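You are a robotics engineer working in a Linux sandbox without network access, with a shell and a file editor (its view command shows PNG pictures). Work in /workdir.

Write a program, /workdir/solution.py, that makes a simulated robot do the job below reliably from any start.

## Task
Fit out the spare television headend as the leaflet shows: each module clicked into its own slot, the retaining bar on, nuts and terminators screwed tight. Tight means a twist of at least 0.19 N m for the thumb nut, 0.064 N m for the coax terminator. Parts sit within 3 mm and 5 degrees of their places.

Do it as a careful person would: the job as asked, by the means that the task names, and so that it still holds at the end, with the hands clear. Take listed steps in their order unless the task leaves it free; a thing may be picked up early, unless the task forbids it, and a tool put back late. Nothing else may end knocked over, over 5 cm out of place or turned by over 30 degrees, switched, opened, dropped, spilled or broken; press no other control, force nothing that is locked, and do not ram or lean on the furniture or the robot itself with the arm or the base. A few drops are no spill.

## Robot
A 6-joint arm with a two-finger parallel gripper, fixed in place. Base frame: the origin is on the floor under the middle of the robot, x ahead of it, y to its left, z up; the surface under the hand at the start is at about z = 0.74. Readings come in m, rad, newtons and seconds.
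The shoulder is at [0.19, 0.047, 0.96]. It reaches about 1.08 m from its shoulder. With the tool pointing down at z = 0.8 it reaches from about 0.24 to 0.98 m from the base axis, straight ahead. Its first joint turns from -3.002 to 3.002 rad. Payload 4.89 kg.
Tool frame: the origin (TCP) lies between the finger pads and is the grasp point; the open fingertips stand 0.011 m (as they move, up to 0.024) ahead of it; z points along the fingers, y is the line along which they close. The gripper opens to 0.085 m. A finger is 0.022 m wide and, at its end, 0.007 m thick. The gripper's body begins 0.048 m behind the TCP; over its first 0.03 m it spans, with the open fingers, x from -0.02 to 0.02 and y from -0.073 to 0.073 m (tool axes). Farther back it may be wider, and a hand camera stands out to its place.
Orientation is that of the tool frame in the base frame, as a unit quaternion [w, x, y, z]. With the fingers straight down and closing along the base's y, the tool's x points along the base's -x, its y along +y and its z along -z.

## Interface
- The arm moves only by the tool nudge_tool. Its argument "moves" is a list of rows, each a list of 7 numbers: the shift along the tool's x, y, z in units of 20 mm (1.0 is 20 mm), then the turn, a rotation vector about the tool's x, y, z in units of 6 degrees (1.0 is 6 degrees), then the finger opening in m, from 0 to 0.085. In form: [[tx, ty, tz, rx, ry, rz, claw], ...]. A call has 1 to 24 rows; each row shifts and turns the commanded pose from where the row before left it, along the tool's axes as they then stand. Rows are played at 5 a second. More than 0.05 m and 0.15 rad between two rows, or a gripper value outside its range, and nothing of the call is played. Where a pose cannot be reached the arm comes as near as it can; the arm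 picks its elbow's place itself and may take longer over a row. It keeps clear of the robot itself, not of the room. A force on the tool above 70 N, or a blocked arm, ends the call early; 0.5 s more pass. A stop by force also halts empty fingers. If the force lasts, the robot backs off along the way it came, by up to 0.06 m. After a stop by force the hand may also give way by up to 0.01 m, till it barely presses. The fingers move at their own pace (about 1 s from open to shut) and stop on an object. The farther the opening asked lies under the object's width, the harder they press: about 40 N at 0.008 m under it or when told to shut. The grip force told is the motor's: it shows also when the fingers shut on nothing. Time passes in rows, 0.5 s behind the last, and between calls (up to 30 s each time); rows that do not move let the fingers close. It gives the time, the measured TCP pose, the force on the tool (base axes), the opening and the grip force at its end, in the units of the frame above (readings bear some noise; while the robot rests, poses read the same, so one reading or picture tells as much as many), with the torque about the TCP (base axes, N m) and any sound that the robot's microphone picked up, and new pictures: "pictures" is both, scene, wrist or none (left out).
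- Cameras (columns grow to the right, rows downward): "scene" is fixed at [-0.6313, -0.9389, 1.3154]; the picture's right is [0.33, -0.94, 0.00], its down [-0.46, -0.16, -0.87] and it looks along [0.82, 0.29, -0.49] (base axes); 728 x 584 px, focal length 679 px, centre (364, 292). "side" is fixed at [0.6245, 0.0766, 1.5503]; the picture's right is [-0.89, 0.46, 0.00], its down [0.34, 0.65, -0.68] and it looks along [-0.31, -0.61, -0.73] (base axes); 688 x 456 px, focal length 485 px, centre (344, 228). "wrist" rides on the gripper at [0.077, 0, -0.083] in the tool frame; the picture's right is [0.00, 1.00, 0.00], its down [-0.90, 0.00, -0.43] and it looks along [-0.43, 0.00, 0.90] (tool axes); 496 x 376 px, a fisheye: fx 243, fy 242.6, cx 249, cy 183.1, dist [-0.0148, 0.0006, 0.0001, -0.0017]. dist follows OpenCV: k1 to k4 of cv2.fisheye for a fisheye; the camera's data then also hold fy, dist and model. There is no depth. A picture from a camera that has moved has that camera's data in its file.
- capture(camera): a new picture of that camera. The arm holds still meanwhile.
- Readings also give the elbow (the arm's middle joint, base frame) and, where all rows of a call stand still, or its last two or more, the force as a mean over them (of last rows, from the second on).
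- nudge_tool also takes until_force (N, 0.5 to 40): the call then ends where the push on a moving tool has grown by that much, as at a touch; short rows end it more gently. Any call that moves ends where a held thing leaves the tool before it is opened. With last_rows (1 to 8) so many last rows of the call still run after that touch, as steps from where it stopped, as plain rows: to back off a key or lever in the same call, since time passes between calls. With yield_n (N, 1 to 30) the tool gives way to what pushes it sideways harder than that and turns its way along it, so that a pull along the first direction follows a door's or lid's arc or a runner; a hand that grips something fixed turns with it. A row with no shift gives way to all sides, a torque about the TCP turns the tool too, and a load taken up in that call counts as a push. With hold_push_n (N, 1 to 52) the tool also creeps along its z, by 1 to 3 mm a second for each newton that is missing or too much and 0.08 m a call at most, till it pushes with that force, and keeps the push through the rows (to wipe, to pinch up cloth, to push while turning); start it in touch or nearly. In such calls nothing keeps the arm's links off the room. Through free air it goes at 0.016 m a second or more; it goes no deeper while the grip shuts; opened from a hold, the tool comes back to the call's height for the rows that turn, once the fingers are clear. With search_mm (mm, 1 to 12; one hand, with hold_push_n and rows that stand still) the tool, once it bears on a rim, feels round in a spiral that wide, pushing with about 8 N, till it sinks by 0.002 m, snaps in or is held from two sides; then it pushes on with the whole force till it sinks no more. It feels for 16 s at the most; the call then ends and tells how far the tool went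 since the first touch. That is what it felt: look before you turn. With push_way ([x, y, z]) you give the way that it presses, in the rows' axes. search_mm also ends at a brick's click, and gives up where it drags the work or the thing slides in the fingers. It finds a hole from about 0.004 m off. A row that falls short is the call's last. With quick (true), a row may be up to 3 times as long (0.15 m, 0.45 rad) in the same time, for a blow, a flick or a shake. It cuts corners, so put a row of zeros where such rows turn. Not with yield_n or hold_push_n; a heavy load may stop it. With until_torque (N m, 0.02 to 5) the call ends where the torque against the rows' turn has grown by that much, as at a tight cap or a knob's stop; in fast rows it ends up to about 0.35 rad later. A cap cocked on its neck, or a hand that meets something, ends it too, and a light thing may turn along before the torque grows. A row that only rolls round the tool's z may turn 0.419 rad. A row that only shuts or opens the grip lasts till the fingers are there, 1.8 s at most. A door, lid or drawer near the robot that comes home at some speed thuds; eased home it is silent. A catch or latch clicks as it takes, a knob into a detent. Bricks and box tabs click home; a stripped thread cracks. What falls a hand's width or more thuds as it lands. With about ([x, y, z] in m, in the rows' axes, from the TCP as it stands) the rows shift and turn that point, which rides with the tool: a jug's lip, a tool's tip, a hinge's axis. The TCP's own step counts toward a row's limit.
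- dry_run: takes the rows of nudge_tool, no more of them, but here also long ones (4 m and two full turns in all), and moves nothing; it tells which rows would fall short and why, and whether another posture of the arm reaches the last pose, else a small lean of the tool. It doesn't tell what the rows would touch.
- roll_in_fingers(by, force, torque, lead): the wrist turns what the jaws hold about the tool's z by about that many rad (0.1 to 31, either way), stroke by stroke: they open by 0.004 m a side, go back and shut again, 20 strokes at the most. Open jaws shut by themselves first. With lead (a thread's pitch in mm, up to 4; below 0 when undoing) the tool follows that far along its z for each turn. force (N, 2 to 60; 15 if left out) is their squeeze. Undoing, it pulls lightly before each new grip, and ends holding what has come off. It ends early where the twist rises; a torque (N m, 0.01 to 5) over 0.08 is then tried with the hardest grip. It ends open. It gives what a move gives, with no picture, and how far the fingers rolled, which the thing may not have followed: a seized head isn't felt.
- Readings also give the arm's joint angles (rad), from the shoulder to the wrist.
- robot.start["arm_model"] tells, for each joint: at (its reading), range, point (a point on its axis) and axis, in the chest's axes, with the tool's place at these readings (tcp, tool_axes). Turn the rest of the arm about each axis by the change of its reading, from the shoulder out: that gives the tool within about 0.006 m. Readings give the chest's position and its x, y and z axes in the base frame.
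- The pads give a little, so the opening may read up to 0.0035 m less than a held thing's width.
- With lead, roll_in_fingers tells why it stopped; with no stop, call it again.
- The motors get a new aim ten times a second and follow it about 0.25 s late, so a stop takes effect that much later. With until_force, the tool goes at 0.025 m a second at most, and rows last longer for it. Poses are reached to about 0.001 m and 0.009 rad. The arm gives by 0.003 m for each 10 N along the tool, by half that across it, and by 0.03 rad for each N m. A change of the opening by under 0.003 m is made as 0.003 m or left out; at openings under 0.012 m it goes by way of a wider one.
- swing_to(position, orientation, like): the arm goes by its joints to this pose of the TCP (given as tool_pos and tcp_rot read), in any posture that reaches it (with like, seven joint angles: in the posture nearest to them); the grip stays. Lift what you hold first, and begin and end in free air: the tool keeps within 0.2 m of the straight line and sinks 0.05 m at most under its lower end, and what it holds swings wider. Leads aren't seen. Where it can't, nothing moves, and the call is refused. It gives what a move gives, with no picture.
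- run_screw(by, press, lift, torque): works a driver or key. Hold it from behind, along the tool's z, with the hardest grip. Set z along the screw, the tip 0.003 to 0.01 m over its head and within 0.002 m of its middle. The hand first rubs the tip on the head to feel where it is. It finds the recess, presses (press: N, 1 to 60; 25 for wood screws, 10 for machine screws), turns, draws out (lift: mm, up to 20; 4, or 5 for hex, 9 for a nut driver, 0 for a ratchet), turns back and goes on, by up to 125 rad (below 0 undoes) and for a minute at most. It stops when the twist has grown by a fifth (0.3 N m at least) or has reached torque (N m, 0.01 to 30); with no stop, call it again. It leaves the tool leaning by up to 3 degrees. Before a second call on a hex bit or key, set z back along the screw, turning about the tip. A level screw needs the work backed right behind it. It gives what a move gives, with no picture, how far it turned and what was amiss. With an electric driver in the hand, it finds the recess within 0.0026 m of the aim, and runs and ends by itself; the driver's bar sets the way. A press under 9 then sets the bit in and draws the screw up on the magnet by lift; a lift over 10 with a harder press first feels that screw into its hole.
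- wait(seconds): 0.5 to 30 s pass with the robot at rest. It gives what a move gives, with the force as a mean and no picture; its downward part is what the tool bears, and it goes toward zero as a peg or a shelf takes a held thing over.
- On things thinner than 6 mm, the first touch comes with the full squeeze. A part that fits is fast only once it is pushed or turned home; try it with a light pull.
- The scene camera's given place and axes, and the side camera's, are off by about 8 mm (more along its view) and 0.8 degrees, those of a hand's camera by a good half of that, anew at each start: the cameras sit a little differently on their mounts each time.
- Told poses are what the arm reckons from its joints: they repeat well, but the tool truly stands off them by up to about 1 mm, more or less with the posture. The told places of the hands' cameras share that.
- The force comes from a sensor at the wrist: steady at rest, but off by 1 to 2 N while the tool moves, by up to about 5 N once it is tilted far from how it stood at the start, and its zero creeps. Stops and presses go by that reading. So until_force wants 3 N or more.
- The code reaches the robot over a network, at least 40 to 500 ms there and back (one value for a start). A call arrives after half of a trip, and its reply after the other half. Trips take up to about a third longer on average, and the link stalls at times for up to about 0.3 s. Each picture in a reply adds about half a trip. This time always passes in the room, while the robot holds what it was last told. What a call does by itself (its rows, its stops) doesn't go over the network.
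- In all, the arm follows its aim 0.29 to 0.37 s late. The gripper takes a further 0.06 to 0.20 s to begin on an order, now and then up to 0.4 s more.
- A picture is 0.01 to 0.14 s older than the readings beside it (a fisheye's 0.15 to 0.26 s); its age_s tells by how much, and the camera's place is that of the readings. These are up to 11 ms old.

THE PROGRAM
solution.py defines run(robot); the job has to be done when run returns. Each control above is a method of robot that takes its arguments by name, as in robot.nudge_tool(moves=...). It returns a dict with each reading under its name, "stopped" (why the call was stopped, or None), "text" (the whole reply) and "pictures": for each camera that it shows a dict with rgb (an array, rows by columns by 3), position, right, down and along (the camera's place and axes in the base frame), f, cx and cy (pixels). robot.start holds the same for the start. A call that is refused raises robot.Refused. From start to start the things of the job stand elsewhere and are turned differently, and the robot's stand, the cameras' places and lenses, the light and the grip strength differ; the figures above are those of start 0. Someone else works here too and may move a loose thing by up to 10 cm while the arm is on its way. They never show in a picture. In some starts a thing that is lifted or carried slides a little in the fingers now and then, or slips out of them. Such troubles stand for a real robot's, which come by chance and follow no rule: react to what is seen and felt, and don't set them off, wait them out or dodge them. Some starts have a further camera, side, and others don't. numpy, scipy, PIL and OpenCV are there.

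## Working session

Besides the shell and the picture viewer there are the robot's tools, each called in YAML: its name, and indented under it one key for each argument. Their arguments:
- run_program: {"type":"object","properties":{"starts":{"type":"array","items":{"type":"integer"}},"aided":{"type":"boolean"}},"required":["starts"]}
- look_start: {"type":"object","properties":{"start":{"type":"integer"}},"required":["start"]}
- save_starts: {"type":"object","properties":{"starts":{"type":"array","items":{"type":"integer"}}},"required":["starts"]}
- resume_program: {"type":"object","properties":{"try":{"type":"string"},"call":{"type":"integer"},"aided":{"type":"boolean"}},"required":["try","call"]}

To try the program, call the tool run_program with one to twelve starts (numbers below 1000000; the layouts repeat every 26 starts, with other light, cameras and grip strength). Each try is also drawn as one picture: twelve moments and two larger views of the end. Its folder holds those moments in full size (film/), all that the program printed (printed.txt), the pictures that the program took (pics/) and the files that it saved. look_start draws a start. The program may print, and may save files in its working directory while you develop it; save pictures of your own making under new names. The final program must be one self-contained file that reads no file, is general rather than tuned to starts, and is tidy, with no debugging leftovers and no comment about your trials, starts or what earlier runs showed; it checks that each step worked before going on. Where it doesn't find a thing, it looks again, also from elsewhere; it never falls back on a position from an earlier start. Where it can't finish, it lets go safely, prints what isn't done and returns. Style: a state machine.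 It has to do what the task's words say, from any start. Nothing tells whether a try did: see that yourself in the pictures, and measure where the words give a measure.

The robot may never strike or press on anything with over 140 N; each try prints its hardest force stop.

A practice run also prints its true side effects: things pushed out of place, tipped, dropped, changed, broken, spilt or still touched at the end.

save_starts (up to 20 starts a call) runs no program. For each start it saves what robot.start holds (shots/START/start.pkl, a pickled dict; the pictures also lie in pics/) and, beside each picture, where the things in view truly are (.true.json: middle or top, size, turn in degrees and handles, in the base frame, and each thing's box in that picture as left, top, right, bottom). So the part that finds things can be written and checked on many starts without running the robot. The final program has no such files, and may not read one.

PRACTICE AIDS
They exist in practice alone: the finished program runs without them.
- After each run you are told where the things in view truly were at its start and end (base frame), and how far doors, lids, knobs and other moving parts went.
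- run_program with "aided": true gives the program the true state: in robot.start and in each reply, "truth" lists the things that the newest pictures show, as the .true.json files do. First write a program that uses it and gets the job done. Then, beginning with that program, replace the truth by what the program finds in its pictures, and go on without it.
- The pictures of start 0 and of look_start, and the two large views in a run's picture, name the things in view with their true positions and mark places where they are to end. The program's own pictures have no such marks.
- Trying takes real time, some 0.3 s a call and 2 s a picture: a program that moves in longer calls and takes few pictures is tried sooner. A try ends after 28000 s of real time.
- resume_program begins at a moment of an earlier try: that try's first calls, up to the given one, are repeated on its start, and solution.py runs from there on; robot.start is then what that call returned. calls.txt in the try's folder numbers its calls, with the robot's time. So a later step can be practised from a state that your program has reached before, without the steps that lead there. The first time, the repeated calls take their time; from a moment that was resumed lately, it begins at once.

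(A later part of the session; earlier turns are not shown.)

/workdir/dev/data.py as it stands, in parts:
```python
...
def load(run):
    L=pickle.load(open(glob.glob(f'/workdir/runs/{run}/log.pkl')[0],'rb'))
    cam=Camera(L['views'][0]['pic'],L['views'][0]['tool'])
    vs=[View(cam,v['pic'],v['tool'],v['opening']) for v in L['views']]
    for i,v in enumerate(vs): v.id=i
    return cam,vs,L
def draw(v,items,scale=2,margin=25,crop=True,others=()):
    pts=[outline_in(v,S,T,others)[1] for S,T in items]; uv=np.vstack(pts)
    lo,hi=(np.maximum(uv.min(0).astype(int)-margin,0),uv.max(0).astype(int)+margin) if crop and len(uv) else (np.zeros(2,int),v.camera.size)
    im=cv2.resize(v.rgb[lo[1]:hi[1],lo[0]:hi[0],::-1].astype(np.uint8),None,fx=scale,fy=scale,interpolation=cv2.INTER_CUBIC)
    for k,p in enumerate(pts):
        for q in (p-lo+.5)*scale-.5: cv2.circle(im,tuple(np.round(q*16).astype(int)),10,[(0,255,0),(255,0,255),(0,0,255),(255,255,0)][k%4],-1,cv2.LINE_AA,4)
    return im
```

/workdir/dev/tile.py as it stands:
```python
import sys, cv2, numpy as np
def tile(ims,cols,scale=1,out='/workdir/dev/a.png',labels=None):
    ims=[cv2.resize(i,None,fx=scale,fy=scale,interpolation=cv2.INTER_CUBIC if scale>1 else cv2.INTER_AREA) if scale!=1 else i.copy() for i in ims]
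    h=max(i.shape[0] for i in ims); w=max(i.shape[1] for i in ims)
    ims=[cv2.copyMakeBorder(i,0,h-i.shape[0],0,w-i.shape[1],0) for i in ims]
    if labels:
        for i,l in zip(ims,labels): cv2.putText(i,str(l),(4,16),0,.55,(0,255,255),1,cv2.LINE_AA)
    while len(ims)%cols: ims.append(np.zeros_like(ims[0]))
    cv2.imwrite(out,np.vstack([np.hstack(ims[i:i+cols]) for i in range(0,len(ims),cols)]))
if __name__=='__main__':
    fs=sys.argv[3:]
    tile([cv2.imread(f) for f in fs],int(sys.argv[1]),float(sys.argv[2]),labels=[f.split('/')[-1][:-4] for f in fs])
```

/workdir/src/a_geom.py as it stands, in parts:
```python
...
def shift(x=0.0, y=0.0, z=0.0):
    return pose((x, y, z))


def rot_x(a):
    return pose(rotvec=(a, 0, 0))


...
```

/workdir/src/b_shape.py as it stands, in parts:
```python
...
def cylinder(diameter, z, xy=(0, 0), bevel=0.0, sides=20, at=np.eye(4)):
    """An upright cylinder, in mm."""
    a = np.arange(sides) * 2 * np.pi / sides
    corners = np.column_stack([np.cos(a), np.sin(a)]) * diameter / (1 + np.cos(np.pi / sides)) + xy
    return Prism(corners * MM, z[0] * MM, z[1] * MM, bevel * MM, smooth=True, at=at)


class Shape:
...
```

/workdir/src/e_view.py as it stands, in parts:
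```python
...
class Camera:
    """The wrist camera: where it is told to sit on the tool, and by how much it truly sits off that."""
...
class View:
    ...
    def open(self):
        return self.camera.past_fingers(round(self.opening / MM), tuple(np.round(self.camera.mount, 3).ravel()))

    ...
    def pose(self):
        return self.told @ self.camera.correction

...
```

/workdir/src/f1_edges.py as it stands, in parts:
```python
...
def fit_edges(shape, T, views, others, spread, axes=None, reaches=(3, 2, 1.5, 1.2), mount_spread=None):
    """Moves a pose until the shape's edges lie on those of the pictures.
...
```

View /workdir/dev/a.png

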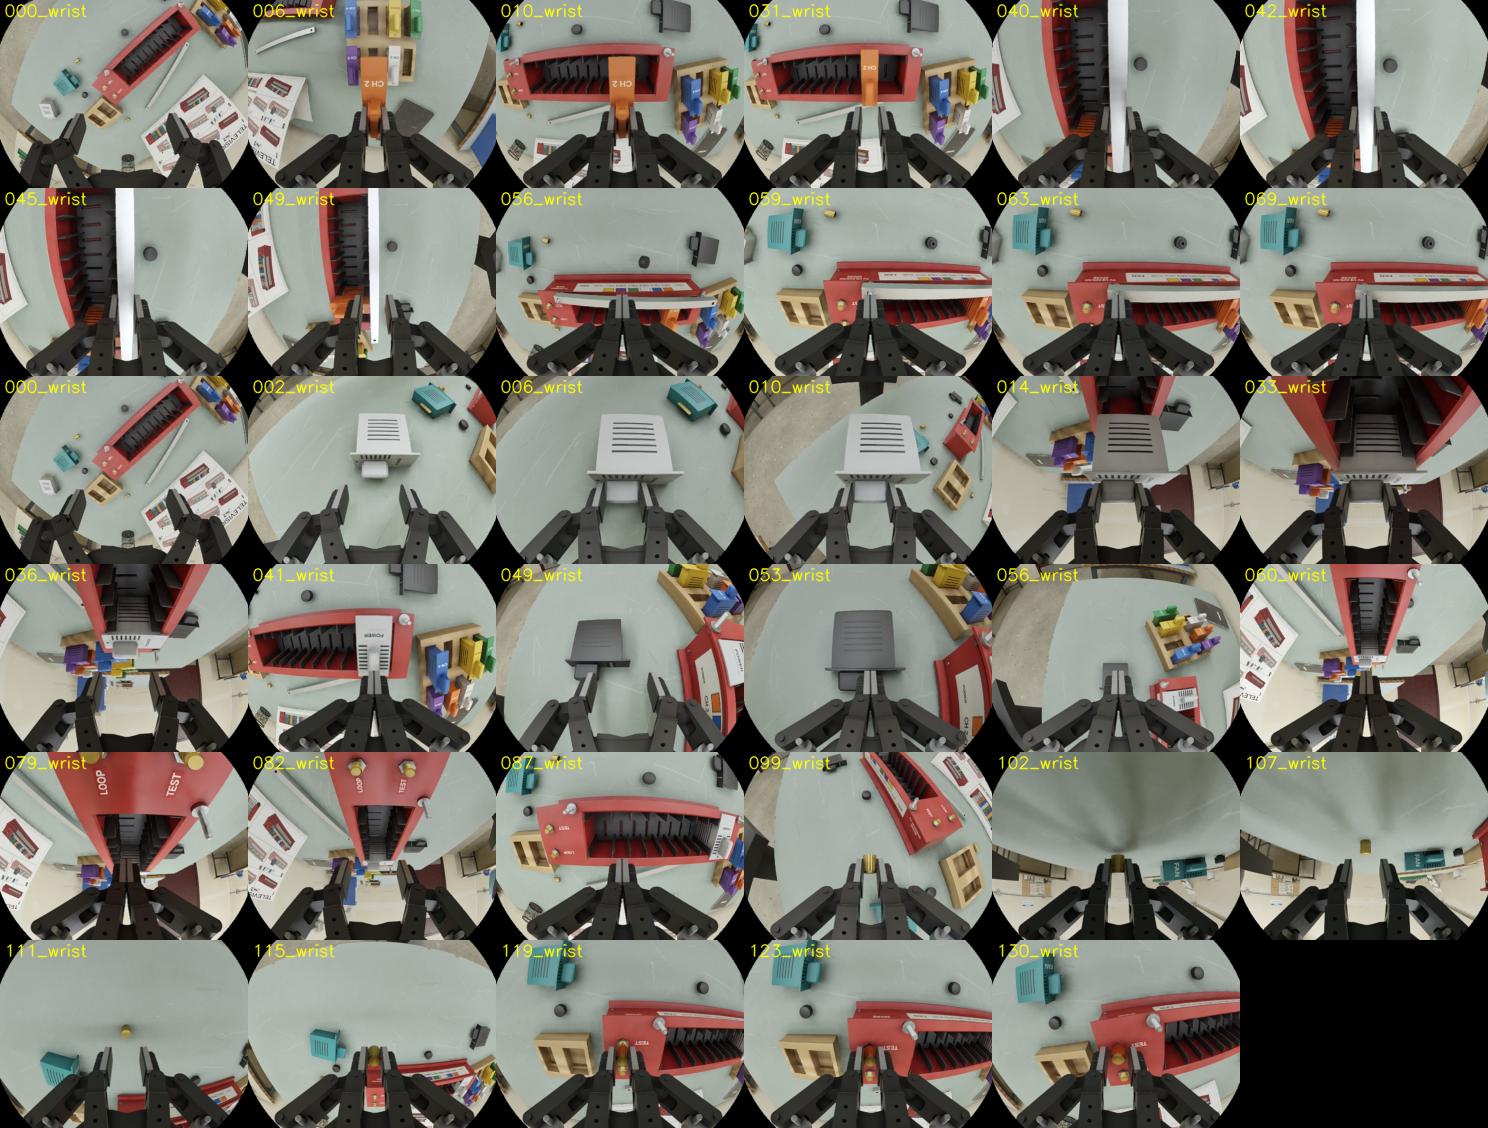

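```bash
cd /workdir; ls runs/008_start3 runs/010_start3; for r in 008 009 010; do echo == $r; cat runs/${r}_start3/*.txt | grep -v "^[0-9]" | tail -42 | cut -c1-260; done | grep -i -n -E "roll|search|hold_push|bar|twist|first touch" | head -40; cat dev/basic.py | head -60
```

```text
runs/008_start3:
calls.txt
film
film.png
log.pkl
notes.txt
pics
printed.txt
solution.py

runs/010_start3:
calls.txt
film
film.png
log.pkl
notes.txt
pics
printed.txt
solution.py
21:search t 54.3 p [-0.3 -0.4 35.8] d [0. 0. 0.] F [-0.17, -0.32, 5.98] M [0.02, -0.01, -0.02] o 0.0152 g 36.1 stop stopped in row 12: it sank and bears again, o {'the tool went since the first touch': [-0.0011, 0.0003, -0.0001]}
26:search t 87.2 p [-1.6  1.9 33.6] d [0. 0. 0.] F [-0.77, -1.19, 6.13] M [0.03, -0.03, 0.01] o 0.0 g 29.0 stop  {'the tool went since the first touch': [0.0001, 0.0027, 0.0]}
27:roll t 89.5 p [-1.6  1.9 33.6] d [0. 0. 0.] F [0.21, -0.64, 1.0] M [0.08, 0.05, 0.02] o 0.0 g 28.7 stop the jaws are shut, and hold nothing {'fingers rolled': 0.0, 'strokes': 0}
28:['fingers rolled: 0.0', 'strokes: 0', 'stopped: the jaws are shut, and hold nothing'] the jaws are shut, and hold nothing
29:roll t 91.8 p [-1.6  1.9 33.6] d [0. 0. 0.] F [0.01, -0.6, 0.09] M [0.08, 0.02, 0.01] o 0.0 g 29.5 stop the jaws are shut, and hold nothing {'fingers rolled': 0.0, 'strokes': 0}
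30:['fingers rolled: 0.0', 'strokes: 0', 'stopped: the jaws are shut, and hold nothing'] the jaws are shut, and hold nothing
31:roll t 94.0 p [-1.6  1.9 33.6] d [0. 0. 0.] F [0.08, -0.57, 0.07] M [0.07, 0.01, 0.02] o 0.0 g 29.1 stop the jaws are shut, and hold nothing {'fingers rolled': 0.0, 'strokes': 0}
32:['fingers rolled: 0.0', 'strokes: 0', 'stopped: the jaws are shut, and hold nothing'] the jaws are shut, and hold nothing
33:roll t 96.2 p [-1.6  1.9 33.6] d [0. 0. 0.] F [0.09, -0.57, 0.05] M [0.05, 0.01, 0.0] o 0.0 g 29.4 stop the jaws are shut, and hold nothing {'fingers rolled': 0.0, 'strokes': 0}
34:['fingers rolled: 0.0', 'strokes: 0', 'stopped: the jaws are shut, and hold nothing'] the jaws are shut, and hold nothing
51:search t 51.5 p [-0.8  2.  21.5] d [0. 0. 0.] F [0.6, 0.85, 5.42] M [0.08, -0.05, -0.01] o 0.0152 g 36.3 stop stopped in row 12: it sank and bears again, o {'the tool went since the first touch': [0.0002, 0.002, -0.0001]}
56:search t 71.2 p [-0.6 -0.  34.9] d [0. 0. 0.] F [-0.69, -1.04, 5.91] M [0.04, -0.08, 0.01] o 0.0243 g 35.9 stop stopped in row 6: it sank and bears again, or {'the tool went since the first touch': [-0.0001, -0.0001, 0.0]}
57:roll t 114.1 p [-0.2  0.2 34.1] d [0. 0. 0.] F [0.18, -0.11, 0.07] M [0.0, 0.04, 0.0] o 0.0365 g 0.0 stop  {'fingers rolled': 12.008, 'strokes': 5}
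58:['chest axes: [[1.0, 0.0, 0.0], [0.0, 1.0, 0.0], [0.0, 0.0, 1.0]]', 'fingers rolled: 12.008', 'strokes: 5'] None
59:roll t 166.1 p [-1.   0.4 32.2] d [0. 0. 0.] F [0.3, -0.1, -0.07] M [0.03, -0.02, 0.0] o 0.0365 g 0.1 stop  {'fingers rolled': 12.008, 'strokes': 5}
60:['chest axes: [[1.0, 0.0, 0.0], [0.0, 1.0, 0.0], [0.0, 0.0, 1.0]]', 'fingers rolled: 12.008', 'strokes: 5'] None
61:roll t 219.8 p [-0.5  1.4 31. ] d [0. 0. 0.] F [-0.13, -0.17, 0.25] M [0.0, -0.05, -0.01] o 0.0365 g 0.0 stop  {'fingers rolled': 12.008, 'strokes': 5}
62:['chest axes: [[1.0, 0.0, 0.0], [0.0, 1.0, 0.0], [0.0, 0.0, 1.0]]', 'fingers rolled: 12.008', 'strokes: 5'] None
63:roll t 245.0 p [-0.9  1.2 31.1] d [0. 0. 0.] F [0.11, 0.07, 0.32] M [-0.02, -0.02, 0.02] o 0.0371 g 0.1 stop the twist at the wrist rose to the torque ask {'fingers rolled': 1.937, 'strokes': 4}
64:['fingers rolled: 1.937', 'strokes: 4', 'stopped: the twist at the wrist rose to the torque asked for'] the twist at the wrist rose to the torque asked for
111:search t 147.0 p [-1.4  0.2 24.4] d [0. 0. 0.] F [-1.37, 0.59, 5.6] M [0.05, 0.01, 0.02] o 0.0136 g 36.1 stop stopped in row 6: it sank and bears again, or {'the tool went since the first touch': [-0.001, 0.0004, 0.0001]}
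112:roll t 188.6 p [-0.7  0.8 23.3] d [0. 0. 0.] F [-0.18, -0.11, 0.19] M [-0.01, -0.05, 0.02] o 0.0221 g 0.0 stop  {'fingers rolled': 12.008, 'strokes': 5}
113:roll t 238.4 p [-0.7  1.1 23. ] d [0. 0. 0.] F [0.13, -0.26, 0.28] M [0.02, -0.04, 0.02] o 0.0221 g 0.1 stop  {'fingers rolled': 12.008, 'strokes': 5}
114:roll t 261.6 p [-1.   1.8 22.9] d [0. 0. 0.] F [0.27, -0.11, 0.31] M [-0.03, 0.04, 0.01] o 0.0221 g 0.1 stop the twist at the wrist rose to the torque ask {'fingers rolled': 1.082, 'strokes': 3}
import sys,pickle,time; sys.path.insert(0,'/workdir/src')
from a_geom import *
np.set_printoptions(suppress=True,linewidth=160,precision=4)
def tool(r):
    T=np.eye(4); q=r['tcp_rot']; T[:3,:3]=Rotation.from_quat([*q[1:],q[0]]).as_matrix(); T[:3,3]=r['tool_pos']; return T
def camT(p):
    C=np.eye(4); C[:3,:3]=Rotation.from_matrix(np.array([p['right'],p['down'],p['along']]).T).as_matrix(); C[:3,3]=p['position']; return C
X0=frame([.077,0,-.083],[-.902,0,-.431],[-.431,0,.902])
class B:
    def __init__(s,r):
        s.r=r; s.l=r.start; s.log=[]; s.claw=min(.085,r.start['opening']); s.aim=tool(s.l); s.f=open('notes.txt','w')
        s.K=Kinematics(pickle.load(open('/workdir/shots/0/start.pkl','rb')))
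    @property
    def T(s): return tool(s.l)
    def rows(s,Ts,T0=None):
        T=s.aim; out=[]
        for N in Ts:
            D=inv(T)@N; out.append([*map(float,D[:3,3]/.02),*map(float,rotvec_of(D)/(6*DEG)),float(s.claw)]); T=N
        return out
    def play(s,Ts,still=0,**k):
        rows=s.rows(Ts)+[[0,0,0,0,0,0,s.claw]]*still
        for i in range(0,len(rows),24):
            s.l=s.r.nudge_tool(moves=rows[i:i+24],**k)
            if s.l['stopped']: break
        s.aim=s.T if s.l['stopped'] or 'hold_push_n' in k else Ts[-1] if Ts else s.aim
        return s.l
    def line(s,T,step=.04,still=0,**k):
        T0=s.aim; d,a=gap(T0,T); n=int(max(1,np.ceil(d/step),np.ceil(a/.13)))
        return s.play([blend(T0,T,(i+1)/n) for i in range(n)],still,**k)
    def joint(s,T,still=0,**k):
        q0=np.delete(s.l['joint angles'],2); q1=s.K.solve(T)
        if q1 is None: print('unreachable'); return None
        n=1
        while True:
            Ts=[s.K.forward(q0+(q1-q0)*i/n) for i in range(n+1)]
            g=np.array([gap(a,b) for a,b in zip(Ts,Ts[1:])]).max(0)
            if g[0]<.045 and g[1]<.14: break
            n+=1
        return s.play(Ts[1:],still,**k)
    def grip(s,w,n=1):
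        s.claw=w; s.l=s.r.nudge_tool(moves=[[0,0,0,0,0,0,w]]*n); return s.l
    def snap(s,name,cam='wrist'):
        c=s.r.capture(camera=cam); s.log.append((name,c['pictures'][cam],{k:v for k,v in s.l.items() if k!='pictures'},c.get('truth'))); return c['pictures'][cam]
    def look(s,name,tgt,dist,az,tilt=0,snap=True):
        """camera looks at tgt from dist; tool x points to azimuth az; tilt = camera axis from vertical (+ = looks toward -x tool)"""
        C=shift(*tgt)@rot_z(az+np.pi)@DOWN@rot_y(-tilt+.4456)@pose(rotvec=rotvec_of(X0))@shift(z=-dist)
        T=C@inv(X0)
        if s.joint(T,still=2) is not None and snap: s.snap(name)
    def brief(s,tag='',F=np.eye(4)):
        l=s.l; print(tag,'t',l['time'],'p',(apply(inv(F),l['tool_pos'])*1e3).round(1),'d',((s.T[:3,3]-s.aim[:3,3])*1e3).round(1),'F',l.get('mean force',l['contact_force']),'M',l['moment'],'o',l['opening'],'g',l['grip_force'],'stop',(l['stopped'] or '')[:45],{k:v for k,v in l.items() if k not in KNOWN and not k.startswith(('joints allow','stopped in'))},file=s.f,flush=True)
    def save(s): pickle.dump(s.log,open('log.pkl','wb'))
KNOWN={'stopped','text','time','tool_pos','tcp_rot','contact_force','moment','opening','grip_force','joint angles','elbow','chest position','chest axes','pictures','truth','mean force','arm_model'}
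```

```bash
cd /workdir; python3 - <<'EOF'
import cv2,numpy as np,sys
sys.path.insert(0,'dev')
from tile import tile
a=cv2.imread('runs/008_start3/pics/059_wrist.png')[85:135,350:400]
b=cv2.imread('runs/008_start3/pics/049_wrist.png')[90:140,270:320]
c=cv2.imread('runs/010_start3/pics/111_wrist.png')[155:205,228:278]
d=cv2.imread('runs/010_start3/pics/099_wrist.png')[195:245,228:278]
e=cv2.imread('runs/010_start3/pics/115_wrist.png')[200:250,228:278]
f=cv2.imread('runs/010_start3/pics/119_wrist.png')[190:240,228:278]
tile([a,b,c,d,e,f],6,5)
EOF
```

```text
(no output)
```

View /workdir/dev/a.png

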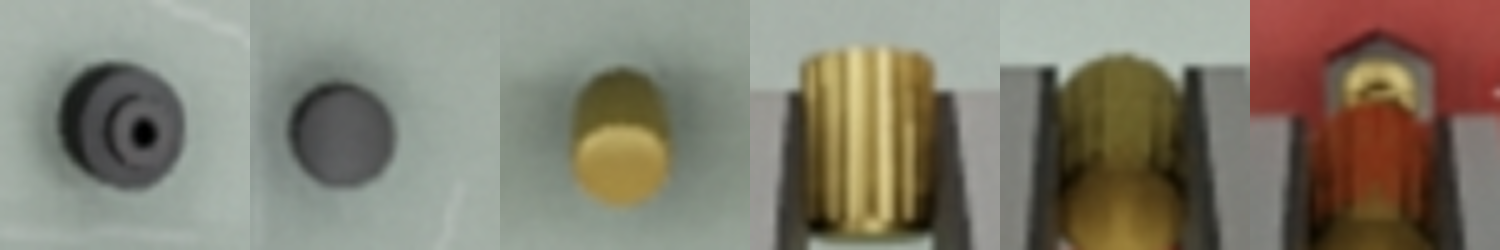

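```bash
cd /workdir/dev; cat > t_nut.py <<'EOF'
from gt import *
L=pickle.load(open('../runs/008_start3/log.pkl','rb'))
def tool(r):
    q=r['tcp_rot']; return pose(r['tool_pos'],Rotation.from_quat([*q[1:],q[0]]).as_rotvec())
print([l[0] for l in L])
cam=Camera(L[-1][1],tool(L[-1][2])); vs=[View(cam,l[1],tool(l[2]),l[2]['opening']) for l in L[-3:]]
v=vs[0]; r=v.pose[:3,:3]@cam.rays[111,375]; c=v.eye+r*(.75-v.eye[2])/r[2]
res=[]
for d in(12,13,14,15):
  for h in(3,4,5,6,7):
   for D in(24,25,26):
    S=Shape(cylinder(D,(h,17),bevel=.5),cylinder(d,(0,h+.5),bevel=.3))
    T,s=fit_edges(S,shift(c[0],c[1],.757)@rot_x(np.pi),vs,[],(3,3,1,.1,.1,.1)); res.append((round(float(s),3),d,h,D,T,S))
res.sort(key=lambda r:-r[0]); print([r[:4] for r in res[:8]])
tile([draw(v,[(r[5],r[4])],8,8) for r in res[:2] for v in vs],6)
EOF
OMP_NUM_THREADS=1 python3 t_nut.py
```

```text
['held', 'over', 'done', 'over', 'down', 'down', 'down', 'bar', 'nut', 'over', 'down', 'rolled']
[(0.886, 14, 5, 25), (0.863, 13, 5, 25), (0.861, 13, 4, 25), (0.85, 14, 4, 25), (0.839, 13, 4, 24), (0.838, 13, 6, 25), (0.838, 15, 4, 25), (0.823, 12, 5, 25)]
```

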